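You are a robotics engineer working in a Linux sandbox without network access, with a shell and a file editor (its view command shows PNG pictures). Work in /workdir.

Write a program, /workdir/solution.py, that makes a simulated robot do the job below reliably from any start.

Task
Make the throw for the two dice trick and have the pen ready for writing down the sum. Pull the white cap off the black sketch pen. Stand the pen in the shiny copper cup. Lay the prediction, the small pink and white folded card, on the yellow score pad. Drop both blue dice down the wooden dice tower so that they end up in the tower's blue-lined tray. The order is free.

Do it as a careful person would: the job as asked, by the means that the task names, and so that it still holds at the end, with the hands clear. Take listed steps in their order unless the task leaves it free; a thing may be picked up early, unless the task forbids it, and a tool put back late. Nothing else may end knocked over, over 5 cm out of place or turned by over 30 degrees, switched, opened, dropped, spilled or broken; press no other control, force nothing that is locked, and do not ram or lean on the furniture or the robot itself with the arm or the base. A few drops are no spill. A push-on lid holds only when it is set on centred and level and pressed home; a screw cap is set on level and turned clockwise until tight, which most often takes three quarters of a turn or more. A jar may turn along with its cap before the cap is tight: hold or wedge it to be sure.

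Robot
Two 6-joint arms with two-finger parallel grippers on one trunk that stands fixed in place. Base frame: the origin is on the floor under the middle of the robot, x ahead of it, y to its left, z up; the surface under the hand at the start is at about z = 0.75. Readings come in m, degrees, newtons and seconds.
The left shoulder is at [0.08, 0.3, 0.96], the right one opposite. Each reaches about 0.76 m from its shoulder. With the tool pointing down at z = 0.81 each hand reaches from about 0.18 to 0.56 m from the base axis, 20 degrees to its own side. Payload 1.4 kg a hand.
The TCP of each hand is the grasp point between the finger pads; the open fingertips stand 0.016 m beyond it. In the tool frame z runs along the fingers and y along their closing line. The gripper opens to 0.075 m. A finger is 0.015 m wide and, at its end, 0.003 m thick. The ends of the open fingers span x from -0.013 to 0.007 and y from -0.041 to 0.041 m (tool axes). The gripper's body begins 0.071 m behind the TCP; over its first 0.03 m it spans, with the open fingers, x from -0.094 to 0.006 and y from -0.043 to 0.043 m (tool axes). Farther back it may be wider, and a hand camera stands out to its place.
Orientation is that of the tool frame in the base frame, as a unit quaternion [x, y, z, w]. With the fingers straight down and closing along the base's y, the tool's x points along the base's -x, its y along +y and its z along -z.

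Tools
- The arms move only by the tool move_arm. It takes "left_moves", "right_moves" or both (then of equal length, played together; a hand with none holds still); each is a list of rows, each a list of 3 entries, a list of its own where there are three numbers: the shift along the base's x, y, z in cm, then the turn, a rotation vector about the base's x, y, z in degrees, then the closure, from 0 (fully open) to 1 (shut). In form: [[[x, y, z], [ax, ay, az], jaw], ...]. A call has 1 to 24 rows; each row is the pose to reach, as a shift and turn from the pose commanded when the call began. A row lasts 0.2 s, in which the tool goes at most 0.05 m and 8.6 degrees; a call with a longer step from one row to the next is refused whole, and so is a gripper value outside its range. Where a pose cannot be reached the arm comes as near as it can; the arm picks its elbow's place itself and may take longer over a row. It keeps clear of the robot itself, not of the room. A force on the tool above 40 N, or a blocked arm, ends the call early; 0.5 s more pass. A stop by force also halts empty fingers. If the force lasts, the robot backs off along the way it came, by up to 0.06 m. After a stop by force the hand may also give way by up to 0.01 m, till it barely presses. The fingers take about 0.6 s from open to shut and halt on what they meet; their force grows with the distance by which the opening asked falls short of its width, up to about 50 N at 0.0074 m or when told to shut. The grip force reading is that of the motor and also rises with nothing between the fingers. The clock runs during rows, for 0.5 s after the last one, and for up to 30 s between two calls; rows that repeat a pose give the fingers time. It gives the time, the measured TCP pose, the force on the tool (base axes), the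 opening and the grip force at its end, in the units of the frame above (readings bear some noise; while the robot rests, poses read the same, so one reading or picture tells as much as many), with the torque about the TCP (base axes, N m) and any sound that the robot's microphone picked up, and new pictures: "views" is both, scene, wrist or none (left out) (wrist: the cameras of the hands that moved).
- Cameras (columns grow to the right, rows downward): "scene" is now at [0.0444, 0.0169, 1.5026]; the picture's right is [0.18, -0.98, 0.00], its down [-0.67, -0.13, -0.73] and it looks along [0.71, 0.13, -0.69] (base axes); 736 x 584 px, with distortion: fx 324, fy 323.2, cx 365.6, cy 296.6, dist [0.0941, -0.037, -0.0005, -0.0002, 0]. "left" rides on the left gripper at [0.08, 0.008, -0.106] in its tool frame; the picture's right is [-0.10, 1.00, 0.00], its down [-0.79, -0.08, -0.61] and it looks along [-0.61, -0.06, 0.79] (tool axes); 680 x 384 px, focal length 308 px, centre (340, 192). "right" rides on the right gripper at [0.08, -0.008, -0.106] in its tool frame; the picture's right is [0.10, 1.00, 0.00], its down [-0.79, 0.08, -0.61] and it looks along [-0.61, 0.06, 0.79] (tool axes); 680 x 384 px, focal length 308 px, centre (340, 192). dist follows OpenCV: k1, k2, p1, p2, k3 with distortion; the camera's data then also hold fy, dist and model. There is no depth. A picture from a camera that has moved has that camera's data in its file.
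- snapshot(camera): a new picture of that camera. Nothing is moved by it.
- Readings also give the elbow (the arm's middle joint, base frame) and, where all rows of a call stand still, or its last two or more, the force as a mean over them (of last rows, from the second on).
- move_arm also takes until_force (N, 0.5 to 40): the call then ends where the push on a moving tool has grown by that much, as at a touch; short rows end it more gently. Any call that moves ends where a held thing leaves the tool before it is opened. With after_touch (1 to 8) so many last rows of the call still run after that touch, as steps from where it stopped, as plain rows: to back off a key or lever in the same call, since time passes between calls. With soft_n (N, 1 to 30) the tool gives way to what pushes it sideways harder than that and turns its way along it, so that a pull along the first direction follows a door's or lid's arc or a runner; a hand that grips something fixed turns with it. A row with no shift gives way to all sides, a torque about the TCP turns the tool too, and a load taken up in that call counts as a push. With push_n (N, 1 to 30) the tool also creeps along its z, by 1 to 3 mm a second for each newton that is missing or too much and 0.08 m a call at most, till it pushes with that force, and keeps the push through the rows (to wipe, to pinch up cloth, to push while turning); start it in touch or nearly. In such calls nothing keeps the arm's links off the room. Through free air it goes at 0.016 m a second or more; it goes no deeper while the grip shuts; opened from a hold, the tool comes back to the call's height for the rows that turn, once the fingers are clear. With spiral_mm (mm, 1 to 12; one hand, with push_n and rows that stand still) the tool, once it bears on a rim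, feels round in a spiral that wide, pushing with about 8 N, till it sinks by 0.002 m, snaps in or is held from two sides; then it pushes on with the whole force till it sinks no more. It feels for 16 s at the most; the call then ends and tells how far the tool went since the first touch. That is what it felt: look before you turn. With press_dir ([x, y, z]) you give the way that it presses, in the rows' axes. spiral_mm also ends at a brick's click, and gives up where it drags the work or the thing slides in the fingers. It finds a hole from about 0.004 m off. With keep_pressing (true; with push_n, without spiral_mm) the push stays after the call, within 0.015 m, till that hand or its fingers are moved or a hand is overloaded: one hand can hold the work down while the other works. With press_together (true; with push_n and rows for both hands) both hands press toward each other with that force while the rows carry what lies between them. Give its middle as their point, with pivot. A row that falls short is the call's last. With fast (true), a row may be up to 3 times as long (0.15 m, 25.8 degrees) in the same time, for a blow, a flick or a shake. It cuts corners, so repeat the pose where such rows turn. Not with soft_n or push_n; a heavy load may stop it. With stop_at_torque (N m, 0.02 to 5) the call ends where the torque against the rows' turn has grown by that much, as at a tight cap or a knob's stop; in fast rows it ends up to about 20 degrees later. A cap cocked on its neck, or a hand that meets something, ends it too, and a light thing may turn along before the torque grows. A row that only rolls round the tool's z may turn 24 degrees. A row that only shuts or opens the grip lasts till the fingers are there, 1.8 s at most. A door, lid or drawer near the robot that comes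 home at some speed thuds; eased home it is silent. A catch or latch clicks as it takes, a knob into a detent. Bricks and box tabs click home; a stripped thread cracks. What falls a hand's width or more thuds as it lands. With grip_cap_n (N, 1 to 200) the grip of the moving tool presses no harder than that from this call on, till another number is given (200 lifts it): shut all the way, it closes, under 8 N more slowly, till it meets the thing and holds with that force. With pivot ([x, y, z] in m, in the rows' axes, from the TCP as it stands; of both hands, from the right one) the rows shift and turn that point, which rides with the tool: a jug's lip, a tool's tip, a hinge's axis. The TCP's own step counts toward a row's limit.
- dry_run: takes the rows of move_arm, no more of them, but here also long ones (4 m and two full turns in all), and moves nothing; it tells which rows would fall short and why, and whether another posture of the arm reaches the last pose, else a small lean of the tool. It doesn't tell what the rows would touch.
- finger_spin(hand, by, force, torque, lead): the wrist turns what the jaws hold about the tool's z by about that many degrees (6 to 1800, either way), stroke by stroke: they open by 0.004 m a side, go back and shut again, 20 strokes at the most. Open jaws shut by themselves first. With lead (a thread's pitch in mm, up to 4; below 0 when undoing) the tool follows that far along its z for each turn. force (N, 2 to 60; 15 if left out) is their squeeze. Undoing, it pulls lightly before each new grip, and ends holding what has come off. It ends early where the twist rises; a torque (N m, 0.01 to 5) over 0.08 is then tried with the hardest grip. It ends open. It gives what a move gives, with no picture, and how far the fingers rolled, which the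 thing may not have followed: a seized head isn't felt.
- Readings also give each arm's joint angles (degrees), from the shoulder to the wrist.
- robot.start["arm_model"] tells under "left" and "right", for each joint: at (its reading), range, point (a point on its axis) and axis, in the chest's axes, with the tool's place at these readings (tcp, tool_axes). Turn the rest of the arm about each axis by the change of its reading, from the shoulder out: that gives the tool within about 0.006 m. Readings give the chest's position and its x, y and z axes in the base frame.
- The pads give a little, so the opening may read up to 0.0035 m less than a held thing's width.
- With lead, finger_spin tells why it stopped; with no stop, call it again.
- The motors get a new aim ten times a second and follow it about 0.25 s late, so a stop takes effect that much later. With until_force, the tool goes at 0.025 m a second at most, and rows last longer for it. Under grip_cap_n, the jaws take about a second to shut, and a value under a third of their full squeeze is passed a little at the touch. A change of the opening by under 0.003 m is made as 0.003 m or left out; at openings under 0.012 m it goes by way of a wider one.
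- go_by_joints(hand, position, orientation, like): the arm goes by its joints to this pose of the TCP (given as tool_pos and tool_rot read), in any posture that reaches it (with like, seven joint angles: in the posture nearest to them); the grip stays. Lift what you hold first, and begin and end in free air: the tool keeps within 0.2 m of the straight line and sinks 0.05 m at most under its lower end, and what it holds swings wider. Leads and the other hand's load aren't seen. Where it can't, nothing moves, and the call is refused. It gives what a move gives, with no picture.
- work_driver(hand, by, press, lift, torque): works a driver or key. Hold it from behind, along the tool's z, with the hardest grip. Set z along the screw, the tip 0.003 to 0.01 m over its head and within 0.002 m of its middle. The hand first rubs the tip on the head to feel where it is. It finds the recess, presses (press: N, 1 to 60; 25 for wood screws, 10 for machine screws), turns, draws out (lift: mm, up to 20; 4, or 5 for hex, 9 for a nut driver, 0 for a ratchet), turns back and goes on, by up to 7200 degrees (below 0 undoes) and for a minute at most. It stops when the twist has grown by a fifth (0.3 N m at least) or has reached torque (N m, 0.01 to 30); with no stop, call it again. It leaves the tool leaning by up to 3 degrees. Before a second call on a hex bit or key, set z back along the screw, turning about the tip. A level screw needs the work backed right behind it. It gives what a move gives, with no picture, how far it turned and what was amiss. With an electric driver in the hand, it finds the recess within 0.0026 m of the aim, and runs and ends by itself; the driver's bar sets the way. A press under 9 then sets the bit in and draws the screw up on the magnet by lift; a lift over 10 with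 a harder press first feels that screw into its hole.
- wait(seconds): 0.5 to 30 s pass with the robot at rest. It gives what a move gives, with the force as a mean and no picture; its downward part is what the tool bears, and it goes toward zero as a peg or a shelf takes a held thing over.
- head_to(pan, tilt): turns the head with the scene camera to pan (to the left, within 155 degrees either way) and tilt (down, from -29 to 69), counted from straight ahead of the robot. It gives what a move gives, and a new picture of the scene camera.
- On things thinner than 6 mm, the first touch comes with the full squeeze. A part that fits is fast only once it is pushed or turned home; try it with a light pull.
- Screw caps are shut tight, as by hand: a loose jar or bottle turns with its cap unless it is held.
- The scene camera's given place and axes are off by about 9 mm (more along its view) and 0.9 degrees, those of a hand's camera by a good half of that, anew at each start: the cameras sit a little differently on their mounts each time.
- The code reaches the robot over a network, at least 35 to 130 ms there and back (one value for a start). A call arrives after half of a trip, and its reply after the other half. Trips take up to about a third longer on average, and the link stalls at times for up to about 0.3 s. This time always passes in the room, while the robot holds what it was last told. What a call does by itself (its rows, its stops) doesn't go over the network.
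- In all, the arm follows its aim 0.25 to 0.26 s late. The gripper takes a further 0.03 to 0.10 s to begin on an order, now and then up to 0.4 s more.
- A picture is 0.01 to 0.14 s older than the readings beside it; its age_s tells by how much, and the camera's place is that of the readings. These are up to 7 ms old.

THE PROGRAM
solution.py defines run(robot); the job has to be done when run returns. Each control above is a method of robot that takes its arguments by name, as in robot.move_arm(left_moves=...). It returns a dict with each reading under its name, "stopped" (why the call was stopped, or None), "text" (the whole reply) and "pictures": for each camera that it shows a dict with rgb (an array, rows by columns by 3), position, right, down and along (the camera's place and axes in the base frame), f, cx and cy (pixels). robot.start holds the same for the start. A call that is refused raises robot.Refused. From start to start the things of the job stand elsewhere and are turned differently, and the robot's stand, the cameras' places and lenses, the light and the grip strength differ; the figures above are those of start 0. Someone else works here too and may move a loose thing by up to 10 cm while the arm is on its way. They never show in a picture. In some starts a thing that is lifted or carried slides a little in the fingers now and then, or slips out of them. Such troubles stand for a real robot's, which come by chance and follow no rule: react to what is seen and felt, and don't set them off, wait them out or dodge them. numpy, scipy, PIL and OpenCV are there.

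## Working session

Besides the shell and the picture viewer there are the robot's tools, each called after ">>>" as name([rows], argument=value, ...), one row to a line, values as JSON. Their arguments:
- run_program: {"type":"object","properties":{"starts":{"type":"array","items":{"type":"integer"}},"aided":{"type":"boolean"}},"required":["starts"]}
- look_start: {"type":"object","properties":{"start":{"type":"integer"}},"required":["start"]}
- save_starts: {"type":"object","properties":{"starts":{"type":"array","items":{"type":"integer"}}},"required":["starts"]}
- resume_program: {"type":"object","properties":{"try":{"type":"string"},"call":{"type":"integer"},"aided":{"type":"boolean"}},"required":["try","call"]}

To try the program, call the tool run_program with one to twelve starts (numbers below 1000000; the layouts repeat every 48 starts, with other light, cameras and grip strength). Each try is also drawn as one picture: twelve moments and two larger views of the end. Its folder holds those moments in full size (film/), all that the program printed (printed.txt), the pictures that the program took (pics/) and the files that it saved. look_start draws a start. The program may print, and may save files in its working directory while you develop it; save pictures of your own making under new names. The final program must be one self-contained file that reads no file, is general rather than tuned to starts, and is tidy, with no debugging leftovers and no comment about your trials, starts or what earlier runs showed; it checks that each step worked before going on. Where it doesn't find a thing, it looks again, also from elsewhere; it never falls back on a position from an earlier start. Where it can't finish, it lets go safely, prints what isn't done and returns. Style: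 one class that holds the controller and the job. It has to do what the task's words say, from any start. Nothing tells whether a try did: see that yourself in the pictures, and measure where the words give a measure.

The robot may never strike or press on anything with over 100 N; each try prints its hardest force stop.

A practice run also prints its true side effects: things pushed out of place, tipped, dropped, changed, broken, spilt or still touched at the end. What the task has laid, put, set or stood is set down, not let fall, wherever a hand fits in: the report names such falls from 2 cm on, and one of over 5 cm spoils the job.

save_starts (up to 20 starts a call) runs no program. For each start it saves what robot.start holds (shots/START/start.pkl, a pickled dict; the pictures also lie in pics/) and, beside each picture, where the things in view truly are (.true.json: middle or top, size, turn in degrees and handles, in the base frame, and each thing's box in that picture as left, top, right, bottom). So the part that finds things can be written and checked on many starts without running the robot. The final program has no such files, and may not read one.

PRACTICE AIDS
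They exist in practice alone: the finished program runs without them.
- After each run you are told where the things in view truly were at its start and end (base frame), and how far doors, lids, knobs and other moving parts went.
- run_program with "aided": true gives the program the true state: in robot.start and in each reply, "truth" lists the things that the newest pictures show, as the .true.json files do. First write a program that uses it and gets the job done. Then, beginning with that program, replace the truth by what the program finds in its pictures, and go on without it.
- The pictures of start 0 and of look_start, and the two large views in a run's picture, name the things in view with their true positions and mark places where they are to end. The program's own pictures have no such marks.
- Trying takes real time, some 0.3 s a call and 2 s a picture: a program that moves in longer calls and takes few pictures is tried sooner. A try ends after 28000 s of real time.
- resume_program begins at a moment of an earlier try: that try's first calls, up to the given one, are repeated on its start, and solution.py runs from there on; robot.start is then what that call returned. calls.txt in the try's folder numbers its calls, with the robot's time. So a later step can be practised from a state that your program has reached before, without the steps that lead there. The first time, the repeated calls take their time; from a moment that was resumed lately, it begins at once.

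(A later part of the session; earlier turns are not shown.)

```bash
cd /workdir; cat src/d_things.py
```

```text
# ---------------------------------------------------------------------------- things

def block(half, low, high, middle=(0.0, 0.0)):
    return box((-half[0], -half[1], low), (half[0], half[1], high)) + [*middle, 0.0]


def rod(start, end, radius):
    """A round rod that lies along x."""
    return np.vstack([ring(radius, x, 8)[:, ::-1] for x in (start, end)]) + CAP_RADIUS * UP


HINGE = np.array([(-CARD_HALF[0], -CARD_HALF[1], 0.001), (CARD_HALF[0], -CARD_HALF[1], 0.001)])
CARD = [block(CARD_HALF, 0, 0.001),
        np.vstack([HINGE, HINGE + LEAF_LENGTH * rot_x(LEAF_SLOPE)[:, 1], HINGE + 0.026 * rot_x(45)[:, 1]])]
CUBE = block((DIE / 2, DIE / 2), 0, DIE)
THROW = CUBE + TRAY_FLOOR * UP
TOWER = [block((SHAFT_HALF, SHAFT_HALF), 0, SHAFT_HEIGHT, (0, SHAFT_MIDDLE)), block(TRAY_HALF, 0, TRAY_HEIGHT)]
OPEN_TOWER = [block((SHAFT_HALF, SHAFT_HALF), 0, BAFFLE_END[2], (0, SHAFT_MIDDLE)), TOWER[1]] + [
    block((SHAFT_HALF, 0.001), 0, SHAFT_HEIGHT - 0.004, (0, SHAFT_HALF - 0.003)) @ rot_z(turn) + [0, SHAFT_MIDDLE, 0]
    for turn in range(0, 360, 90)]
LINING = block((TRAY_HALF[0] - TRAY_WALL, 0.07), 0.018, 0.018, (0, -0.055))
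CUP = np.vstack([ring(CUP_FOOT, 0), ring(CUP_RIM, CUP_HEIGHT)])
PAD = block((PAD_HALF[0], PAD_HALF[1] + PAD_BINDING), 0, PAD_HEIGHT)
BARREL, PLUG = rod(0, PEN_LENGTH, PEN_RADIUS), rod(0, 0.005, PEN_RADIUS)
CAP = rod(-CAP_LENGTH / 2, CAP_LENGTH / 2, CAP_RADIUS)
CAP_ON = rod(BARREL_END, BARREL_END + CAP_LENGTH, CAP_RADIUS)
PEN = np.vstack([BARREL[:8], CAP_ON[8:]])

# body: its convex solids. parts: solids, colour and weight of what is matched in pictures. period: the turn
# after which it looks the same. mark: what stands out best. least: the likeness from which it counts as found.
Kind = namedtuple("Kind", "body parts period mark shade least")
KINDS = {
    "tower": Kind(TOWER, [(TOWER, "tower", 0.8), ([LINING], "lining", 0.2)], 360, TOWER[0], "wood", 0.45),
    "cup": Kind([CUP], [([ring(CUP_RIM, CUP_HEIGHT)], "copper", 1)], 0, block((0.03, 0.03), CUP_HEIGHT, CUP_HEIGHT),
                "copper", 0.5),
    "pad": Kind([PAD], [([block(PAD_HALF, 0, PAD_HEIGHT)], "white", 1)], 180, block((0.06, 0.06), 0, 0), "white", 0.65),
    "die": Kind([CUBE], [([CUBE], "blue", 1)], 90, block((DIE / 2, DIE / 2), DIE / 2, DIE / 2), "blue", 0.45),
    "pen": Kind([PEN], [([PEN], "thin", 0.6), ([CAP_ON], "ivory", 0.4)], 360, PEN, "thin", 0.45),
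    "barrel": Kind([BARREL], [([BARREL], "thin", 0.8), ([PLUG], "ivory", 0.2)], 360, BARREL, "thin", 0.45),
    "card": Kind(CARD, [(CARD, "pale", 1)], 360, block((0.017, 0.017), 0.01, 0.01), "pale", 0.58),
    "cap": Kind([CAP], [([CAP], "ivory", 1)], 180, CAP, "ivory", 0.55),
    "throw": Kind([THROW], [([THROW], "spotted", 1)], 90, block((DIE / 2, DIE / 2), DIE, DIE), "spotted", 0.2),
}
TARGETS, DICE = ("tower", "cup", "pad"), ("first die", "second die")


def kind_of(name):
    return KINDS[name.split()[-1]]


def body_of(name, place):
    return [placed(place, solid) for solid in kind_of(name).body]


def middle_of(name, place):
    return placed(place, kind_of(name).mark.mean(axis=0))


def bounds(name, place):
    """Blocks that cover a thing; the tower's mouth is left open."""
    if name == "cup":
        return [(placed(place, (share - 1 / 6) * CUP_HEIGHT * UP), place[1], CUP_HEIGHT / 6 * UP,
                 CUP_FOOT + share * (CUP_RIM - CUP_FOOT)) for share in (1 / 3, 2 / 3, 1)]
    return [(placed(place, (solid.min(axis=0) + solid.max(axis=0)) / 2), place[1], np.ptp(solid, axis=0) / 2, 0.0)
            for solid in (OPEN_TOWER if name == "tower" else kind_of(name).body)]


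def ground(view, name):
    """A channel of a view as it would be with nothing on the table."""
    if name not in view["grounds"]:
        bare = bare_table(view)
        small = [cv2.resize(image, None, fx=0.125, fy=0.125, interpolation=cv2.INTER_AREA)
                 for image in (view[name] * bare, bare)]
        total, weight = (cv2.GaussianBlur(image, (0, 0), 3) + 0.02 * cv2.GaussianBlur(image, (0, 0), 12) +
                         1e-4 * (image.mean() + 1e-3) for image in small)
        view["grounds"][name] = cv2.resize(total / weight, bare.shape[::-1])
    return view["grounds"][name]


def off_median(image):
    """How far each pixel, of values from -1 to 7, lies above the median of its neighbourhood."""
    small = cv2.resize(image, None, fx=0.5, fy=0.5, interpolation=cv2.INTER_AREA)
    median = cv2.medianBlur(np.uint8(np.clip(32 * small + 32.5, 0, 255)), 27)
    return image - cv2.resize(median.astype(np.float32) / 32 - 1, image.shape[::-1])


def colour(view, name):
    """How well each pixel has a named colour, from 0 to 1."""
    red, warm, light = view["red"], view["warm"], view["light"]
    halo = disc(view["zoom"])

    def of(other):
        return colour(view, other)

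    def excess(channel):
        return view[channel] - ground(view, channel)

    recipes = {
        "grey": lambda: ramp(red / ground(view, "red"), 0.85, 0.5) * ramp(red + warm, -0.6, -0.3),
        "gain": lambda: light / ground(view, "light"),
        "pale": lambda: cv2.erode(of("grey") * ramp(of("gain"), 0.5, 0.85), halo),
        "white": lambda: cv2.erode(of("grey") * ramp(of("gain"), 1.3, 1.9), halo),
        "dull": lambda: ramp(off_median(red), -0.08, -0.22),
        "thin": lambda: np.maximum(of("dull"), ramp(np.abs(off_median(np.log(light))), 0.25, 0.5)),
        "ivory": lambda: cv2.erode(ramp(off_median(np.log(light)), 0.25, 0.6) * ramp(red, 0.4, 0.25), halo),
        "lining": lambda: ramp(red + warm, 0.1, -0.3),
        "blue": lambda: cv2.morphologyEx(of("lining"), cv2.MORPH_CLOSE, np.ones((5, 5))),
        "pips": lambda: ramp(cv2.morphologyEx(np.log(light), cv2.MORPH_TOPHAT, disc(4)), 0.12, 0.3) * of("blue"),
        "spotted": lambda: cv2.erode(cv2.dilate(of("pips"), disc(6)), disc(3)),
        "copper": lambda: ramp(excess("red") + excess("warm"), 0.2, 0.55) * ramp(red, 0.4, 0.6),
        "wood": lambda: ramp(excess("warm") - excess("red"), 0.1, 0.25) * ramp(red, 0.06, 0.14),
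        "tower": lambda: np.maximum(of("wood"), ramp(red + warm, 0.3, 0.0) * ramp(of("gain"), 2, 1.5)),
    }
    if name not in view["colours"]:
        view["colours"][name] = recipes[name]().astype(np.float32)
    return view["colours"][name]


def evidence(view, solids, name, unsure=()):
    """A colour's vote and the share that can be seen, within the outlines of convex solids and round them."""
    outlines = [project(view, solid) for solid in solids]
    corners = np.vstack(outlines)
    band = int(np.clip(0.25 * np.sqrt(cv2.contourArea(cv2.convexHull(corners.astype(np.float32)))), 4, 18))
    low, high = corners.min(axis=0).astype(int) - band - 1, corners.max(axis=0).astype(int) + band + 2
    start, end = np.maximum(low, 0), np.minimum(high, view["valid"].shape[::-1])
    if (end <= start).any() or (high - low).max() > 1200:
        return np.zeros((2, 2))
    inside, around = np.zeros((2, *(high - low)[::-1]), np.uint8)
    for outline in outlines:
        hull = cv2.convexHull(np.rint((outline - low) * 16).astype(np.int32))
        cv2.fillConvexPoly(inside, hull, 255, cv2.LINE_AA, 4)
        cv2.polylines(around, [hull], True, 255, 2 * band, cv2.LINE_AA, 4)
    around = cv2.subtract(around, inside)
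    for solid in unsure:
        cv2.fillConvexPoly(around, cv2.convexHull(np.rint(project(view, solid) - low).astype(np.int32)), 0)
    window = np.s_[start[1]:end[1], start[0]:end[0]]
    crop = np.s_[start[1] - low[1]:end[1] - low[1], start[0] - low[0]:end[0] - low[0]]
    valid = view["valid"][window]
    vote = (colour(view, name)[window] - 0.5) * valid
    return np.array([[np.vdot(image, mask[crop].astype(np.float32)) / (cv2.sumElems(mask)[0] + 1)
                      for image in (vote, valid)] for mask in (inside, around)])


def telling_views(name, place, views):
    """The cup is known by its mouth, which has to be seen from above."""
    lines = [view["at"] - middle_of(name, place) for view in views] if name == "cup" else [UP] * len(views)
    return [view for view, line in zip(views, lines) if line[2] > 0.4 * length(line)]


def likeness(name, place, views, sharpness=2):
    """From 0 to 1: how well a thing's colours fill its outline and, with some `sharpness`, end at it."""
    unsure, total = body_of(name, place) if name == "cup" else [], 0.0
    for solids, shade, weight in kind_of(name).parts:
        votes = np.zeros((2, 2))
        for view in telling_views(name, place, views):
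            votes += evidence(view, [placed(place, solid) for solid in solids], shade, unsure)
        fill, spill = votes[:, 0] / np.maximum(votes[:, 1], 0.5)
        total += weight * (0.5 + fill) * (0.5 - spill) ** sharpness
    return total


def share_seen(name, place, views):
    shares = [evidence(view, body_of(name, place), "gain")[0, 1] for view in telling_views(name, place, views)]
    return max(shares, default=0.0)


def fit_place(name, views, middle, headings=None, level=TABLE):
    """The best likeness and place of a thing whose mark lies near a point."""
    kind = kind_of(name)
    size, centre = np.ptp(kind.mark, axis=0)[:2], kind.mark.mean(axis=0)
    steps = np.r_[size / 4, np.clip(12 * size.min() / size.max(), 3, 12) * (kind.period > 0)]

    def improve(place, steps, rounds):
        def varied(values):
            return chain(place, lying(centre + [*values[:2], 0] - rot_z(values[2]) @ centre, values[2], 0.0))

        quality, values = climb(lambda values: likeness(name, varied(values), views), np.zeros(3), steps, rounds)
        return quality, varied(values)

    headings = np.arange(0, max(kind.period, 1), 30) if headings is None else headings
    rough = [improve(lying(middle - rot_z(heading) @ centre, heading, level), steps * [1, 1, 0], 2)
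             for heading in headings]
    return max((improve(place, steps, 5) for _, place in sorted(rough, key=first)[-3:]), key=first)


def without_slide(name, place, last):
    """A rod with a hidden end seems to slide along itself; where it lies on its last line, that is taken back."""
    aside = placed(undo(last), middle_of(name, place))[1]
    turn = wrap(heading_of(place[1][:, 0]) - heading_of(last[1][:, 0]), 180)
    if abs(aside) > 0.01 or abs(turn) > 10:
        return place
    centre = kind_of(name).mark.mean(axis=0)
    return chain(last, lying(centre + [0, aside, 0] - rot_z(turn) @ centre, turn, 0.0))


def find(name, views, region, count=3):
    """Likenesses and places of what looks like a thing in a region of the map."""
    kind = kind_of(name)
    half = np.ptp(kind.mark, axis=0)[:2] / 2 / MAP_CELL
    reach = int(1.8 * half.max()) + 4
    grid = np.stack(np.mgrid[-reach:reach + 1, -reach:reach + 1], axis=-1)
    turns = [0] if half[0] == half[1] else np.arange(0, 180, 25 * half[1] / half[0] + 4)
    low, high = TABLE + kind.mark[:, 2].min(), TABLE + kind.mark[:, 2].max()
    flat = np.mean([np.minimum(to_map(view, shade * view["valid"], low),
                               1 - to_map(view, (1 - shade) * view["valid"], high))
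                    for view in views for shade in [colour(view, kind.shade)]], axis=0)
    answers = []
    for turn in turns:
        beyond = (np.abs(grid @ rot_z(turn)[:2, :2]) - half).max(axis=-1)
        inside, around = beyond < 0, (beyond > 1) & (beyond < 3 + 0.6 * half.min())
        answers.append(cv2.filter2D(flat, -1, (inside / inside.sum() - around / around.sum()).astype(np.float32)))
    best, found = np.max(answers, axis=0) * region, []
    while len(found) < count and best.max() > 0.12:
        cell = np.unravel_index(best.argmax(), best.shape)
        turn, middle = turns[np.argmax([answer[cell] for answer in answers])], map_points([cell])[0]
        headings = np.arange(turn, turn + kind.period, 180) if len(turns) > 1 else None
        found.append(fit_place(name, views, middle, headings))
        best[map_range(middle) < 0.008 + 1.4 * half.max() * MAP_CELL] = 0
    return found


# ---------------------------------------------------------------------------- grasps

def pinch(point, heading, tilt, floor=None, lean=0.0):
    """The pose of the TCP, in a thing's frame, with the fingertips round a point and `floor` above its underside."""
    axes = rot_x(lean) @ tool_axes(heading, tilt)
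    position = np.array(point, float) - axes @ (PINCH_IN_AIR if floor is None else PINCH)
    if floor is not None:
        position[2] = floor - (FINGERTIP @ axes.T)[:, 2].min()
    return position, axes


# Costs and grasps. The card is taken by the faces of its raised leaf, the pen with the fingertips on the table.
TILTS = (0, 15, 30, 42, 52)
DIE_GRASPS = [((wrap(heading, 90) / 20) ** 2 + tilt / 60, pinch((0, 0, DIE / 2), heading, tilt, 0.002))
              for heading in range(0, 360, 15) for tilt in TILTS if heading % 90 != 45]
CARD_GRASPS = [(abs(tilt) / 60 + cost, pinch((0, 0, 0.018), heading, tilt, floor, lean))
               for heading in (0, 180) for tilt in (-30, -15) + TILTS
               for cost, floor, lean in ((0, 0.007, 0), (4, 0.014, 0), (5, 0.01, 15), (5, 0.01, -15),
                                         (9, 0.013, 28), (9, 0.013, -28))]
PEN_GRASPS = [(tilt / 60 + 100 * abs(along - 0.06), pinch((along, 0, PEN_RADIUS), heading, tilt, -0.002))
              for along in (0.06, 0.025, 0.095) for heading in (0, 180) for tilt in TILTS]
BUTT_GRASPS = [(abs(tilt - 40) / 20, pinch((0.024, 0, PEN_RADIUS), 0, tilt, -0.002)) for tilt in (35, 40, 48)]
CAP_GRASP = pinch((BARREL_END + 0.021, 0, CAP_RADIUS), 180, 52)
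CAP_SEAT = np.array([BARREL_END + CAP_LENGTH / 2, 0.0, 0.0]), np.eye(3)
TIP_GRASP = pinch((BARREL_END - 0.012, 0, CAP_RADIUS), 180, 55)
NO_LOAD = np.zeros((0, 4))
OPENINGS = {"die": 0.05, "card": 0.048, "pen": 0.036, "barrel": 0.036, "cap": 0.03}
HELD_WIDTHS = {"die": (0.012, 0.027), "card": (0.004, 0.014), "pen": (0.003, 0.011), "barrel": (0.003, 0.011),
               "cap": (0.004, 0.013)}
DROP_OPENING = 0.03
RAKE_TIP = np.array([0.012, 0.0, -0.005])
STROKES = (0.07, 0.04, 0.025)
PULLS = (0.07, 0.1)


def opening_for(name):
    return OPENINGS[name.split()[-1]]


def load_spheres(name, grasp):
    """Spheres that mark out a held thing, in the tool frame."""
    points = np.vstack(kind_of(name).body)
    corners = box(points.min(axis=0), points.max(axis=0))
    centres = placed(undo(grasp), np.vstack([corners, (corners + corners.mean(axis=0)) / 2]))
    return np.c_[centres, np.full(len(centres), 0.001)]


def hardship(hand, pose, clearance, rise):
    """How awkward it is to come down onto a pose; infinite where it can't be done."""
    postures = []
    for step in {0.0, rise}:
        postures.append(solve(hand, *raised(pose, step)))
        if postures[-1] is None:
            return np.inf
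    gap, slack = min(map(clearance, postures)), np.minimum(postures - JOINT_LOW, JOINT_HIGH - postures).min()
    return np.inf if gap < 0.002 else 3 * ramp(gap, 0.025, 0.0) ** 2 + ramp(slack, 15, 0)
```

```bash
cd /workdir; cat dev/exp11.py; cat dev/exp8.py; cat dev/rec.py; cat dev/t_d2.py
```

```text
import contextlib
_bounds = bounds
def bounds(name, place):
    if name != 'tower': return _bounds(name, place)
    B = lambda c, h: (placed(place, np.array(c)), place[1], np.array(h), 0.0)
    M = SHAFT_MIDDLE
    tray = [B((.054, 0, .012), (.0, .135, .014)), B((-.054, 0, .012), (.0, .135, .014)), B((0, -.133, .012), (.054, .0, .014))]
    if TRAY_MODE: return [B((0, M, .115), (.044, .044, .113))] + tray
    return [B((0, M, .09), (.046, .046, .09))] + tray + [B((s*.044, M, .114), (.002, .046, .114)) for s in (1, -1)] + [B((0, M+s*.044, .114), (.046, .002, .114)) for s in (1, -1)]
TRAY_MODE = False
GR = [((wrap(h, 90) / 25) ** 2 + t / 60, pinch((0, 0, DIE / 2), h, t, 0.006)) for h in range(0, 360, 15) for t in (0, 20, 38, 52) if h % 90 != 45]
def run(robot):
    raw = robot; d = DiceTrick(robot); F = open('drops.txt', 'w'); rng = np.random.default_rng(start_no() + SEED); h = 'right'
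    def tower(r):
        T = [t for t in r['truth'] if 'tower' in t['name']][0]; return lying(T['centre'], T['yaw'])
    dice = lambda r: [(placed(undo(tower(r)), np.array(t['centre'])), t['yaw']) for t in r.get('truth', []) if 'blue die' in t['name']]
    S = dict(n=0, bad=[], fix=np.zeros(3), plans={})
    def fast(goal_pose, first=None, last=None):
        way = d.route(h, solve(h, *goal_pose), .25) or d.route(h, solve(h, *goal_pose), .05)
        if way is None: raise RuntimeError('no way')
        d.follow(h, way + ([] if last is None else [inverse(h, *last)]))
    def drop():
        for _ in range(8):
            c = CONDS[rng.integers(len(CONDS))]
            mouth = placed(d.places['tower'], np.array(c) / 1e3)
            opts = [(abs(sw)/40 + abs(t-45)/40 + rng.random()/2, (mouth - ax @ PINCH, ax)) for sw, t in product((0, -20, 20, -40, 40), range(20, 91, 10)) for ax in [tool_axes(bearing_from(h, mouth) + sw, t)]]
            pose = d.easiest(h, opts, d.clearance_test(h, .028, NO_LOAD, spare=-.003), .06 if c[2] < 240 else .0)[1]
            if pose is not None: break
        else: raise StopIteration
        up = max(.27 - c[2]/1e3, 0)
        fast(raised(pose, up), last=pose if up else None)
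        at = max(dice(d.reading), key=lambda p: p[0][2])[0]; miss = np.array(c)/1e3 - at
        if length(miss) > .03: raise RuntimeError('lost')
        if abs(miss[1]) > .006:
            pose = pose[0] + d.places['tower'][1] @ miss + d.pose(h)[0] - pose[0], pose[1]; d.glide(h, pose); at = max(dice(d.reading), key=lambda p: p[0][2])[0]
        old = [p for p, _ in dice(d.reading) if p[2] < .15]
        del d.held[h]; d.closure[h] = .57
        p, a = forward(h, d.aim[h]); d.send(h, [inverse(h, p + .002*UP, a)]); r = d.reading; tr = []
        for i in range(1):
            new = sorted(dice(r), key=lambda q: -min([length(q[0]-o) for o in old] + [9]))
            if new: tr.append((new[0][0]*1e3).round().astype(int).tolist())
            r = raw.dry_run(**{h + '_moves': [[[0, 0, 0], [0, 0, 0], .57]]})
        if up: d.glide(h, raised(pose, up), 1)
        else: d.reading = raw.wait(seconds=.6)
        end = max(dice(d.reading), key=lambda q: min([length(q[0]-o) for o in old] + [9]))
        F.write(json.dumps(dict(cond=c, at=(at*1e3).round().tolist(), tr=[[0] + t for t in tr], end=(end[0]*1e3).round().tolist())) + '\n'); F.flush()
        S['n'] += 1
    def take(q):
        global TRAY_MODE
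        loc = (np.r_[q[0][:2], q[0][2] - .009], rot_z(q[1]) @ tower(d.reading)[1].T)
        if not -.003 < loc[0][2] < .01 or sum(length(q[0]-b) < .005 for b in S['bad']) > 0: return False
        p = chain(d.places['tower'], loc); p = p[0] + S['fix'], p[1]
        TRAY_MODE = True; OPENINGS['die'] = 0.032
        try:
            cl = d.clearance_test(h, .032, NO_LOAD, low=True)
            pose = d.easiest(h, [(c, chain(p, g)) for c, g in GR], cl, .05)[1]
            if pose is None: return False
            d.closure[h] = .57; fast(raised(pose, .05), last=raised(pose, .02))
            S['bad'].append(q[0]); d.close_on(h, 'first die', pose); S['bad'].pop()
            d.held[h] = 'first die', chain(undo(p), pose); d.glide(h, raised(pose, .05), 1)
        finally: TRAY_MODE = False
        drop(); return True
    def drag(q):
        global TRAY_MODE
        inside = abs(q[0][0]) < .05 and abs(q[0][1]) < .13
        if q[0][2] < 0 or sum(length(q[0]-b) < .005 for b in S['dr']) > 1: return False
        S['dr'].append(q[0]); top = q[0] + [0, 0, .009 - .004]
        if inside: way = np.array([0, -.055, top[2]]) - top
        else: way = np.array([np.sign(top[0]) * (abs(top[0]) > .05), -1. * (top[1] < -.13), 0]); way = way * .03
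        if length(way) < .005: return False
        way *= min(1, .04 / length(way)); T = d.places['tower']; a = placed(T, top - .002 * way / length(way)); v = T[1] @ way
        TRAY_MODE = True
        try:
            cl = d.clearance_test(h, 0., NO_LOAD, low=True, spare=-.003); opts = []
            for hd, t in product(range(-120, 121, 20), (0, 15, 30, 45)):
                ax = tool_axes(hd, t); p = a - ax @ FINGERTIP.mean(axis=0), ax
                opts.append((t/30 + hardship(h, (p[0] + v, ax), cl, .04), p))
            pose = d.easiest(h, opts, cl, .04)[1]
            if pose is None: return False
            d.closure[h] = 1.; fast(raised(pose, .05), last=raised(pose, .02))
            for st in (pose, (pose[0] + v, pose[1]), raised((pose[0] + v, pose[1]), .05)): d.glide(h, st, .3 if st is pose else .5)
        finally: TRAY_MODE = False
        F.write('drag\n'); return True
    S['dr'] = []
    def go():
        Q = sorted(dice(d.reading), key=lambda q: abs(q[0][0]) * 2 + abs(q[0][1] + .06))
        if not any(take(q) for q in Q) and not any(drag(q) for q in Q): raise StopIteration
    try:
        d.prepare(); d.survey()
        for name in DICE: d.places.pop(name, None)
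        d.inspect('tower'); d.go_to_see(h, placed(d.places['tower'], LINING.mean(axis=0))); d.watch(h, 'tower'); d.park(h); d.park('left')
        d.reading = raw.head_to(pan=0, tilt=55); T0 = tower(d.reading); P0 = d.places['tower']
        for step in range(NMAX):
            d.places['tower'] = chain(P0, chain(undo(T0), tower(d.reading)))
            with contextlib.redirect_stdout(F):
                if not d.attempt(go): d.held = {}; d.recover()
            if d.setbacks > 12: break
            d.past_setbacks[0] += d.setbacks; d.setbacks = 0
            if d.past_setbacks[0] > 20: break
            F.flush()
    except StopIteration: pass
    except Exception: print(traceback.format_exc()[-400:])
    print(S['n'], 'drops'); raw.head_to(pan=150, tilt=-25)
CONDS = [(0, 88, 216), (0, 88, 216), (0, 84, 204)]; SEED = 0; NMAX = 50
def run(robot):
    robot = Rec(robot); LOGF = open('dev.txt', 'w')
    d = DiceTrick(robot); instrument(d, robot, LOGF)
    try:
        d.run()
        LOGF.write('FINAL LOOKS\n')
        for n, p, t in (('tower', LINING.mean(axis=0), d.count_dice), ('pad', PAD_HEIGHT*UP, d.share_covered), ('cup', CUP_HEIGHT*UP, d.standing_likeness)):
            d.confirm(n, p, None, lambda v: v is not None and t(v))
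        for h in HANDS: d.park(h)
    except Exception:
        LOGF.write(traceback.format_exc()); print(traceback.format_exc()[-300:])
    finally:
        robot.save(); LOGF.close()


import pickle, sys, time, json, traceback
np.set_printoptions(precision=4, suppress=True, linewidth=200)
class Rec:
    """dev: records all calls"""
    def __init__(s, robot):
        s._r = robot; s.wall = []; s.start = robot.start; s.Refused = robot.Refused; s.log = [('start', {}, robot.start)]
    def __getattr__(s, n):
        f = getattr(s._r, n)
        def g(**k):
            t0 = time.time()
            try: r = f(**k)
            except s._r.Refused as e:
                s.log.append((n, k, {'refused': str(e)})); raise
            s.log.append((n, k, r)); s.wall.append((t0, time.time())); return r
        return g
    def save(s): pickle.dump(s.wall, open('wall.pkl', 'wb')); pickle.dump(s.log, open('log.pkl', 'wb')); pickle.dump(s.__dict__.get('views'), open('views.pkl', 'wb'))
def start_no():
    import os
    return int(os.getcwd().split('start')[-1].split('_')[0])
def instrument(d, robot, F):
    """dev: traces methods, and keeps the calibrated views"""
    import functools
    depth = [0]; robot.views = []
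    def short(x):
        if isinstance(x, dict) and 'lens' in x: return f"view{x.get('call')}" + ''
        if isinstance(x, tuple) and len(x) == 2 and isinstance(x[1], np.ndarray) and x[1].shape == (3, 3):
            z = x[1][:, 2]
            return f"{(x[0]*1e3).round().astype(int).tolist()}" + (f"h{heading_of(x[1][:, 0]):.0f}" if z[2] > .99 else f"h{heading_of(x[1][:, 1])-90:.0f}t{np.degrees(np.arccos(np.clip(-z[2], -1, 1))):.0f}")
        if isinstance(x, (list, tuple)): return '[' + ','.join(map(short, x)) + ']' if len(x) < 4 else f'[{len(x)}]'
        if isinstance(x, np.ndarray): return str(x.round(3).tolist())
        if isinstance(x, float): return f'{x:.4g}'
        return '' if callable(x) or isinstance(x, range) else str(x)
    def wrapm(n):
        f = getattr(d, n)
        @functools.wraps(f)
        def g(*a, **k):
            c0 = len(robot.log); t0 = time.process_time(); depth[0] += 1
            if n in BIG: F.write(' '*depth[0] + f"> {n} {' '.join(map(short, a))} #{c0}\n")
            try: r = f(*a, **k)
            finally: depth[0] -= 1
            ex = ''
            if n in ('hand_view', 'look_ahead') and r:
                r['call'] = len(robot.log)-1 if d.reading is not robot.start else 0
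                robot.views.append(dict(call=r['call'], cam=a[0] if a else 'scene', at=r['at'], axes=r['axes'], valid=np.packbits(r['valid'] > 0), places=dict(d.places), held=dict(d.held), poses={h: d.pose(h) for h in HANDS}))
                if n == 'look_ahead': return r
                ex = f"play {d.play[a[0]].round(1).tolist()}"
            if n == 'locate': ex = (short(d.places[a[0]]) if a[0] in d.places else '-') + (f" q={likeness(a[0], d.places[a[0]], d.without_others(a[0], a[1])):.2f}" if a[0] in d.places and a[1] else '')
            if n in ('glide', 'travel'): ex = f"err {((d.pose(a[0])[0]-a[1][0])*1e3).round(1).tolist()} F {d.reading[a[0]+'_force']}"
            if n not in BIG: F.write(' '*depth[0] + f" {n} {' '.join(map(short, a))} -> {short(r) if r is not None else ''} {ex} #{len(robot.log)-1} {time.process_time()-t0:.1f}s\n"); F.flush()
            return r
        setattr(d, n, g)
    BIG = [n for n in 'survey inspect pick_up close_on release set_down shift bring_to rake throw_die lay_card stand_pen pull_cap take_from_right clear_up need find_pen'.split() if hasattr(d, n)]
    att = d.attempt
    def attempt(action):
        def g():
            try: action()
            except Exception as e: F.write(f'TROUBLE {e} #{len(robot.log)-1}\n'); raise
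        return att(g)
    d.attempt = attempt
    for n in BIG + [n for n in 'hand_view look_ahead locate glide travel grip plan_pick plan_meeting count_dice refit_held share_covered standing_likeness'.split() if hasattr(d, n)]: wrapm(n)
    d.parts = {k: tuple(getattr(d, f.__name__) for f in v) for k, v in d.parts.items()}
import sys,glob,json,collections,numpy as np
O=collections.Counter();D=collections.defaultdict(list)
for p in sys.argv[1:]:
  for f in sorted(glob.glob(f'/workdir/runs/{p}*/drops.txt')):
    for l in open(f):
        if l.startswith('{'):
            j=json.loads(l);j['run']=f.split('/')[-2];D[tuple(j['cond'])].append(j)
        else: O[f.split('/')[-2][4:],l.strip()[:50]]+=1
for c in sorted(D):
    E=np.array([j['end'] for j in D[c]]);A=np.array([j['at'] for j in D[c]])
    out=(np.abs(E[:,0])>56)|(np.abs(E[:,1])>135)
    print(c,'n',len(E),'out',out.sum(),'at',A.mean(0).round(),A.std(0).round(),'end y hist',np.histogram(E[~out,1],np.arange(-125,51,25))[0],'floor',(E[:,2]<-100).sum())
    for j,o in zip(D[c],out):
        if o: print('   OUT',j['run'],j['at'],j['end'])
if 'v' in sys.argv: print(dict(O))
```

```bash
cd /workdir; cat dev/t_esc.py; ls runs | awk -F_ '{print $1}' | uniq -c; ls runs/034_start9601; cat dev/dsim.py | head -120
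```

```text
import sys
ARG=sys.argv[1:];sys.argv=['x','0','0']; exec(open('/workdir/dev/mock.py').read().split("if __name__=='__main__':\n  mode")[0])
ESC=[(-85,-349),(-18,-220),(59,-318),(131,-123),(103,-277),(152,-142),(-151,-208),(27,-255),(-82,-104),(75,-60),(-20,-160),(-110,-180)]
tot=Counter()
for lay in range(int(ARG[0]),int(ARG[1])):
    row=[]
    for i,e in enumerate(ESC):
        rng=np.random.default_rng(lay*100+i);M=Mock(lay,rng,'');d=Stub(M);d.parts={k:v for k,v in d.parts.items() if 'dice' in k}
        p=placed(M.P['tower'],np.array([e[0]*rng.choice([-1,1]),e[1],0])/1e3);del M.P['b die'];M.P['a die']=lying(p,rng.uniform(0,90));M.got['tower']=1;d.delivered['tower']=2
        if p[0]<.26 or any(solid_distance(so,p[None]+.005*UP)[0]<.011 for n in M.P if n!='a die' for so in bounds(n,M.P[n])): row.append('-');continue
        d.throw_die0=d.throw_die
        out=io.StringIO()
        with contextlib.redirect_stdout(out): d.run()
        ok=M.got['tower']==2;tot[ok]+=1
        row.append('ok' if ok else f"X{range_from(nearer_hand(p),p):.2f}({p[0]:.2f},{p[1]:.2f})")
    print(lay,*row,flush=True)
print(tot)
      1 002
      1 003
      1 004
      4 005
      1 009
      1 010
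      1 011
      2 012
      8 013
      1 014
      1 015
      2 016
      4 017
      4 018
      8 019
      8 020
      6 021
      2 022
      6 023
      4 024
      4 025
      1 026
      8 027
      8 028
      1 029
      8 030
      8 031
      8 032
      1 033
      8 034
calls.txt
dev.txt
film
film.png
log.pkl
pics
printed.txt
solution.py
views.pkl
wall.pkl
import numpy as np,sys,time,itertools
from scipy.spatial.transform import Rotation as Ro
f4=np.float32
H=9e-3
PTS=np.array([p for p in itertools.product((-1,0,1),repeat=3) if np.abs(p).sum()>=2],f4)*H
WT=np.where(np.abs(PTS).sum(1)>2.5*H,1,.5).astype(f4)
def seg(a,b,t):
    a=np.array(a)/1e3;b=np.array(b)/1e3;u=(b-a)/np.linalg.norm(b-a);n=np.array([-u[1],u[0]]);n*=np.sign(n[1]) if abs(n[1])>1e-6 else 1
    return ((a+b)/2-n*t/2e3).astype(f4),u.astype(f4),n.astype(f4),np.linalg.norm(b-a)/2,t/2e3
SEG=[seg((123,215),(78,170),5),seg((33,163),(88,110),5),seg((128,87),(30,0),30)]
def rect(y0,y1,z0,z1): return np.array([y0+y1,z0+z1],f4)/2e3,np.array([1,0],f4),np.array([0,1],f4),(y1-y0)/2e3,(z1-z0)/2e3
SEG+=[rect(30,38,70,230),rect(118,140,0,230),rect(-135,-127,-30,30),rect(-135,100,-30,6)]
def sim(p,R,v=None,e=.35,mu=.5,T=1.0,dt=2.5e-4):
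    N=len(p);p=p.astype(f4).copy();R=R.astype(f4).copy();v=np.zeros((N,3),f4) if v is None else v.astype(f4);w=np.zeros((N,3),f4)
    om=2*np.pi/ .012;z=-np.log(e)/np.hypot(np.pi,np.log(e))*1.25;k=om**2*.5;c=2*z*om*.5;I=(2*H)**2/6
    ex=np.full(N,np.nan);idx=np.arange(N);out=np.zeros(N,bool);endy=np.zeros(N)
    for s in range(int(T/dt)):
        r=(R.reshape(-1,3)@PTS.T).reshape(-1,3,len(PTS));X=p[:,:,None]+r
        I_,J_,D_,Nn=[],[],[],[]
        for ctr,u,n,hu,hn in SEG:
            a=(p[:,1:]-ctr)@u;b=(p[:,1:]-ctr)@n;m=np.nonzero((np.abs(a)<hu+.016)&(np.abs(b)<hn+.016))[0]
            if not len(m): continue
            y=X[m,1]-ctr[0];zz=X[m,2]-ctr[1];a=y*u[0]+zz*u[1];b=y*n[0]+zz*n[1];da=hu-np.abs(a);db=hn-np.abs(b)
            i,j=np.nonzero((da>0)&(db>0))
            if not len(i): continue
            a,b,da,db=a[i,j],b[i,j],da[i,j],db[i,j];nn=np.where((da<db)[:,None],np.sign(a)[:,None]*u,np.sign(b)[:,None]*n)
            I_.append(m[i]);J_.append(j);D_.append(np.minimum(da,db));Nn.append(np.c_[np.zeros(len(i),f4),nn])
        m=np.nonzero(np.abs(p[:,0])>.024)[0]
        if len(m):
            x=X[m,0];sh=X[m,1]>.03;d=np.abs(x)-np.where(sh,.04,.048);top=np.where(sh,1,.03-X[m,2]);i,j=np.nonzero((d>0)&(top>0)&(d<.008))
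            if len(i):
                d,top=d[i,j],top[i,j];nn=np.zeros((len(i),3),f4);nn[:,0]=-np.sign(x[i,j])*(d<top);nn[:,2]=d>=top
                I_.append(m[i]);J_.append(j);D_.append(np.minimum(d,top));Nn.append(nn)
        v[:,2]-=9.81*dt
        if I_:
            i,j,d,n=map(np.concatenate,(I_,J_,D_,Nn));rr=r[i,:,j];vc=v[i]+np.cross(w[i],rr);vn=(vc*n).sum(1)
            cnt=np.bincount(i,WT[j],len(p))[i];wt=WT[j]/np.sqrt(np.maximum(cnt,1))
            fn=np.maximum(k*d-c*vn,0)*wt;vt=vc-vn[:,None]*n;sp=np.linalg.norm(vt,axis=1)+1e-9
            F=fn[:,None]*n-(np.minimum(mu*fn,sp*.15/dt*WT[j]/np.maximum(cnt,1))/sp)[:,None]*vt;Tq=np.cross(rr,F)/I
            for a in range(3): v[:,a]+=np.bincount(i,F[:,a],len(p))*dt;w[:,a]+=np.bincount(i,Tq[:,a],len(p))*dt
        p+=v*dt;R+=dt*np.cross(w[:,None,:],R.transpose(0,2,1)).transpose(0,2,1).astype(f4)
        if s%8==0:
            R=(1.5*R-.5*R@R.transpose(0,2,1)@R).astype(f4);E=(.5*(v**2).sum(1)+.5*I*(w**2).sum(1))/9.81+p[:,2]-.015
            new=np.isnan(ex[idx])&(p[:,1]<.015);ex[idx[new]]=E[new]
            o=(p[:,1]<-.137)|(np.abs(p[:,0])>.058);out[idx[o]]=True;keep=~(o|(E<.012));endy[idx]=p[:,1]
            idx,p,v,w,R=idx[keep],p[keep],v[keep],w[keep],R[keep]
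            if not len(idx): break
    return out,ex*1e3
def batch(conds,n,rng,**k):
    P,Rs,Vs=[],[],[]
    for c in conds:
        x,y,z,th=c[:4];P.append((np.array([x,y,z])+rng.normal(0,2,(n,3)))/1e3)
        Rs.append(Ro.random(n,random_state=rng).as_matrix() if th is None else (Ro.from_rotvec(rng.normal(0,3,(n,3)),degrees=True)*Ro.from_rotvec(th if np.ndim(th) else [th,0,0],degrees=True)).as_matrix())
        Vs.append(np.zeros((n,3))+(c[4] if len(c)>4 else 0))
    o,e=sim(np.vstack(P),np.vstack(Rs),np.vstack(Vs),**k);return o.reshape(-1,n),e.reshape(-1,n)
if __name__=='__main__':
    rng=np.random.default_rng(0)
    for e,mu in eval(sys.argv[1]):
        t=time.time();o,E=batch([(0,y,z,None) for y in(58,72,88,101) for z in(216,250)],150,rng,e=e,mu=mu)
        print(e,mu,'out',o.mean(1).round(2),'E',np.nanmean(E,1).round(),np.isnan(E).mean().round(2),round(time.time()-t),flush=True)
```

```bash
cd /workdir; for r in runs/03[024]_*; do echo "$r: $(grep -c '> throw_die' $r/dev.txt) throws; $(grep count_dice $r/dev.txt | sed 's/.*-> //' | awk '{printf "%s ", $1}')"; done; sed -n 1,400p runs/034_start9601/dev.txt | grep -n -A40 'throw_die' | head -120 | cut -c1-170
```

```text
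runs/030_start12: 2 throws; 2 2 2 2 
runs/030_start1509: 10 throws; 1 
runs/030_start203635: 2 throws; 2 2 2 2 
runs/030_start2418: 3 throws; 2 2 2 2 2 2 
runs/030_start24824: 2 throws; 2 2 2 2 
runs/030_start3710: 2 throws; 2 2 2 2 
runs/030_start871: 2 throws; 2 2 2 2 
runs/030_start96150: 2 throws; 1 2 1 2 1 2 2 
runs/032_start9602: 2 throws; 2 2 2 2 
runs/032_start9605: 4 throws; 2 2 2 2 2 2 2 2 2 2 2 2 
runs/032_start9606: 4 throws; 1 1 1 1 1 1 1 1 1 1 1 1 1 1 1 1 1 1 1 1 1 
runs/032_start9608: 2 throws; 2 2 2 2 
runs/032_start9611: 5 throws; 2 2 2 2 
runs/032_start9614: 3 throws; 2 2 2 2 
runs/032_start9616: 3 throws; 2 2 2 2 
runs/032_start9619: 2 throws; 2 2 2 2 
runs/034_start9600: 3 throws; 2 2 2 2 2 
runs/034_start9601: 13 throws; 1 
runs/034_start9603: 2 throws; 2 2 2 2 
runs/034_start9604: 2 throws; 2 2 2 2 
runs/034_start9607: 2 throws; 2 2 2 2 
runs/034_start9609: 3 throws; 2 2 2 2 
runs/034_start9610: 5 throws; 1 1 1 1 1 1 1 1 1 1 1 
runs/034_start9612: 2 throws; 2 2 2 2 2 
27: > throw_die  #17
28-  > need tower #17
29-  > inspect second die #17
30-   travel right [348, -70, 894]h10t0 ->  err [0.6, 0.4, 0.2] F [0.7, 0.0, 0.3] #17 0.1s
31-   hand_view right True -> view18 play [-0.1, -0.0, -0.0, -0.0, 0.1, 0.0] #18 0.4s
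32-   locate second die [view18,view19]  -> True [381, -72, 750]h79 q=0.81 #19 0.4s
33-  plan_pick second die [381, -72, 750]h79 [100]  -> [right,[-2, 0, 19]h0t15]  #19 0.3s
34-  > pick_up second die [100] right [-2, 0, 19]h0t15 #20
35-   grip right 0.05 -> 0.05  #20 0.0s
36-   travel right [381, -73, 819]h80t15 ->  err [-1.8, -2.7, -2.5] F [-1.4, 0.0, -0.5] #21 0.0s
37-   hand_view right True -> view22 play [0.0, 0.0, 0.0, -0.1, 0.0, -0.1] #22 0.4s
38-   locate card [view22,view23] -> False [413, 215, 750]h179 q=0.23 #23 0.9s
39-   locate second die [view22,view23] -> True [381, -71, 750]h78 q=0.81 #23 0.4s
40-   glide right [380, -73, 809]h78t15 ->  err [-1.8, -0.8, -0.8] F [0.9, -0.8, 1.3] #24 0.0s
41-   glide right [380, -73, 784]h78t15 ->  err [-1.2, -1.2, -0.3] F [0.1, 0.1, 3.6] #25 0.0s
42-   hand_view right False -> view26 play [0.0, 0.0, 0.0, -0.1, 0.0, -0.1] #26 0.0s
43-   locate second die [view26,view27] -> True [381, -71, 750]h76 q=0.79 #27 0.4s
44-   > close_on right second die [380, -73, 769]h78t15 #28
45-    glide right [380, -73, 769]h78t15 0.25 ->  err [-2.0, -1.0, -1.0] F [-1.3, -1.1, 1.4] #28 0.0s
46-    grip right 0 -> 0.017  #29 0.0s
47-   glide right [380, -73, 819]h78t15 ->  err [-0.8, -0.3, -2.5] F [1.9, 0.1, -3.2] #30 0.0s
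48-  > bring_to right tower  #31
49-   travel right [619, -257, 1024]h25t45 ->  err [0.4, -0.8, 1.6] F [-7.4, 1.2, -3.3] #31 1.0s
50-   hand_view right True -> view32 play [0.0, 0.0, 0.0, 0.0, 0.0, 0.0] #32 0.2s
51-   locate tower [view32,view33] -> True [657, -337, 750]h22 q=0.73 #33 3.9s
52-   glide right [619, -257, 1024]h25t45 ->  err [-0.6, 0.3, 1.3] F [-7.7, -0.8, -4.2] #34 0.0s
53-   glide right [619, -257, 986]h25t45 ->  err [-1.0, 0.8, -3.2] F [3.9, 0.0, -0.5] #37 0.0s
54-   hand_view right False -> view38 play [0.0, 0.0, 0.0, 0.0, 0.0, 0.0] #38 0.0s
55-   locate tower [view38,view39] -> True [647, -336, 750]h17 q=0.74 #39 3.8s
56-  > release right [619, -257, 974]h25t45 #40
57-   glide right [619, -257, 974]h25t45 0.25 ->  err [-1.3, -0.5, -1.3] F [4.7, -0.2, 1.8] #40 0.0s
58-   grip right 0.03 -> 0.03  #41 0.0s
59-   glide right [619, -257, 1024]h25t45 ->  err [-0.3, -0.0, 2.2] F [-7.8, 0.1, -3.5] #42 0.0s
60- > survey  #43
61-  locate tower [view45] -> True [659, -338, 750]h22 q=0.74 #45 4.1s
62-  locate cup [view45] -> True [506, 263, 750]h0 q=0.82 #45 0.3s
63-  locate pad [view45] -> True [629, 24, 750]h57 q=0.88 #45 0.3s
64-  locate first die [view45] -> True [698, -151, 750]h67 q=0.80 #45 0.6s
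65-  locate second die [view45] -> False - #45 0.6s
66-  locate pen [view45] -> True [384, -21, 750]h93 q=0.60 #45 1.7s
67-  locate card [view45] -> True [413, 215, 750]h180 q=0.78 #45 0.8s
68: > throw_die  #46
69-  > need tower #46
70-  > inspect first die #46
71-   travel right [559, -114, 894]h-12t30 ->  err [-0.8, -0.4, 0.5] F [-3.5, -1.3, 1.1] #47 0.2s
72-   hand_view right True -> view48 play [0.1, 0.0, 0.0, 0.0, -0.1, 0.0] #48 0.3s
73-   locate first die [view48,view49]  -> True [699, -152, 750]h75 q=0.82 #49 0.7s
74-  plan_pick first die [699, -152, 750]h75 [100]  -> [right,[0, 7, 16]h-90t52]  #49 0.0s
75-  > pick_up first die [100] right [0, 7, 16]h-90t52 #50
76-   grip right 0.05 -> 0.05  #50 0.0s
77-   travel right [692, -150, 816]h-15t52 ->  err [-2.5, -0.2, -1.0] F [-5.3, -0.7, 1.3] #51 0.2s
78-   hand_view right True -> view52 play [0.1, -0.0, -0.0, -0.0, -0.1, -0.1] #52 0.4s
79-   locate first die [view52,view53] -> True [703, -153, 750]h75 q=0.85 #53 0.6s
80-   glide right [696, -151, 806]h-15t52 ->  err [0.5, 0.5, 2.6] F [-8.4, -2.2, 1.7] #54 0.0s
81-   glide right [696, -151, 781]h-15t52 ->  err [-0.9, -0.1, -1.2] F [4.5, 1.6, 1.2] #56 0.0s
82-   hand_view right False -> view57 play [0.1, -0.0, -0.0, -0.0, -0.1, -0.1] #57 0.0s
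83-   locate first die [view57,view58] -> True [701, -152, 750]h75 q=0.81 #58 0.8s
84-   > close_on right first die [696, -151, 766]h-15t52 #59
85-    glide right [696, -151, 766]h-15t52 0.25 ->  err [0.5, 0.6, 3.5] F [-8.3, -2.5, 2.6] #59 0.0s
86-    grip right 0 -> 0.0168  #60 0.0s
87-   glide right [696, -151, 816]h-15t52 ->  err [-0.9, -1.3, -6.7] F [-0.1, -0.7, -2.2] #61 0.0s
88-  > bring_to right tower  #62
89-   travel right [620, -258, 1024]h25t45 ->  err [2.2, 0.0, 1.8] F [-8.2, 0.8, -3.0] #63 0.8s
90-   hand_view right True -> view64 play [0.0, 0.0, 0.0, 0.0, 0.0, 0.0] #64 0.2s
91-   locate tower [view64,view65] -> True [659, -338, 750]h22 q=0.70 #65 2.9s
92-   glide right [620, -258, 1024]h25t45 ->  err [-0.1, -0.2, -3.5] F [1.1, 1.0, -1.0] #68 0.0s
93-   glide right [620, -258, 986]h25t45 ->  err [-0.1, -0.9, 0.4] F [0.0, 0.8, 0.1] #71 0.0s
94-   hand_view right False -> view72 play [0.0, 0.0, 0.0, 0.0, 0.0, 0.0] #72 0.0s
95-   locate tower [view72,view73] -> True [649, -338, 750]h16 q=0.74 #73 3.6s
96-  > release right [620, -258, 974]h25t45 #74
97-   glide right [620, -258, 974]h25t45 0.25 ->  err [-0.9, 0.6, -4.0] F [2.9, 0.1, -0.1] #74 0.0s
98-   grip right 0.03 -> 0.0297  #75 0.0s
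99-   glide right [620, -258, 1024]h25t45 ->  err [-0.3, 0.6, 0.9] F [-2.2, 0.3, 0.1] #76 0.0s
100- > survey  #77
101-  locate tower [view78] -> True [659, -338, 750]h22 q=0.72 #78 4.1s
102-  locate cup [view78] -> True [508, 264, 750]h0 q=0.82 #78 0.2s
103-  locate pad [view78] -> True [629, 24, 750]h58 q=0.88 #78 0.3s
104-  locate first die [view78] -> True [716, -508, 750]h67 q=0.83 #78 0.6s
105-  locate second die [view78] -> False - #78 0.6s
106-  locate pen [view78] -> True [385, -21, 750]h93 q=0.59 #78 2.0s
107-  locate card [view78] -> True [414, 216, 750]h180 q=0.79 #78 1.0s
108: > throw_die  #79
109-  > need tower #79
110-  > inspect first die #79
111-   travel right [582, -457, 894]h-18t30 ->  err [2.9, -2.7, 3.0] F [2.9, -1.9, 2.4] #79 0.1s
112-   hand_view right True -> view80 play [-0.0, 0.0, 0.1, 0.1, -0.1, 0.1] #80 0.5s
113-   locate first die [view80,view81]  -> True [718, -510, 750]h66 q=0.81 #81 0.6s
114-  plan_pick first die [718, -510, 750]h66 [100]  ->   #81 0.0s
115-  > shift first die [100]   #82
116-   plan_pick first die [448, 0, 750]h0 [100]  -> [right,[0, -2, 19]h90t15]  #81 0.3s
117-   plan_pick first die [448, 0, 750]h30 [100]  -> [right,[-2, 0, 19]h0t15]  #81 0.2s
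118-   plan_pick first die [448, 0, 750]h60 [100]  -> [right,[0, 2, 19]h-90t15]  #81 0.2s
119-   plan_pick first die [448, 0, 750]h90 [100]  -> [right,[-2, 0, 19]h0t15]  #81 0.2s
120-   plan_pick first die [448, 0, 750]h120 [100]  -> [right,[-2, 0, 19]h0t15]  #81 0.2s
121-   plan_pick first die [448, 0, 750]h150 [100]  -> [right,[2, 0, 19]h-180t15]  #81 0.2s
122-   plan_pick first die [448, 0, 750]h180 [100]  -> [right,[0, 2, 19]h-90t15]  #81 0.2s
123-   plan_pick first die [448, 0, 750]h-150 [100]  -> [right,[2, 0, 19]h-180t15]  #81 0.1s
124-   plan_pick first die [448, 0, 750]h-120 [100]  -> [right,[2, 0, 19]h-180t15]  #81 0.1s
125-   plan_pick first die [448, 0, 750]h-90 [100]  -> [right,[2, 0, 19]h-180t15]  #81 0.1s
126-   plan_pick first die [448, 0, 750]h-60 [100]  -> [right,[0, -2, 19]h90t15]  #81 0.1s
127-   plan_pick first die [448, 0, 750]h-30 [100]  -> [right,[0, -2, 19]h90t15]  #81 0.2s
128-   plan_pick first die [718, -510, 750]h66 [100]  ->   #81 0.0s
129-  > rake first die #82
130-   grip right 0 -> 0  #82 0.0s
131-   travel right [716, -510, 800]h-88t62 ->  err [0.4, -0.2, 3.8] F [-5.0, 3.8, 2.3] #83 0.1s
132-   hand_view right True -> view84 play [0.1, 0.0, 0.0, 0.0, -0.1, 0.0] #84 0.4s
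133-   locate first die [view84,view85] -> True [718, -512, 750]h58 q=0.81 #85 0.9s
134-   glide right [716, -512, 788]h-88t62 ->  err [-0.7, -0.3, 1.0] F [-12.7, 6.7, 4.2] #86 0.0s
135-   glide right [716, -512, 770]h-88t62 0.25 ->  err [0.6, -0.7, 3.3] F [-14.2, 7.8, 6.0] #87 0.0s
136-   glide right [647, -515, 770]h-88t62 0.25 ->  err [4.0, -0.3, 6.5] F [4.7, -2.7, -2.0] #88 0.0s
137-   glide right [647, -515, 810]h-88t62 0.25 ->  err [-1.4, -1.2, -6.2] F [4.6, -1.4, -3.7] #89 0.0s
138- > survey  #90
139-  locate tower [view91] -> True [659, -339, 750]h22 q=0.72 #91 3.2s
140-  locate cup [view91] -> True [507, 264, 750]h0 q=0.82 #91 0.2s
141-  locate pad [view91] -> True [629, 24, 750]h58 q=0.88 #91 0.2s
142-  locate first die [view91] -> True [653, -513, 750]h61 q=0.80 #91 0.6s
143-  locate second die [view91] -> False - #91 0.4s
144-  locate pen [view91] -> True [384, -21, 750]h93 q=0.61 #91 1.1s
145-  locate card [view91] -> True [414, 216, 750]h-179 q=0.79 #91 0.6s
146: > throw_die  #92
```

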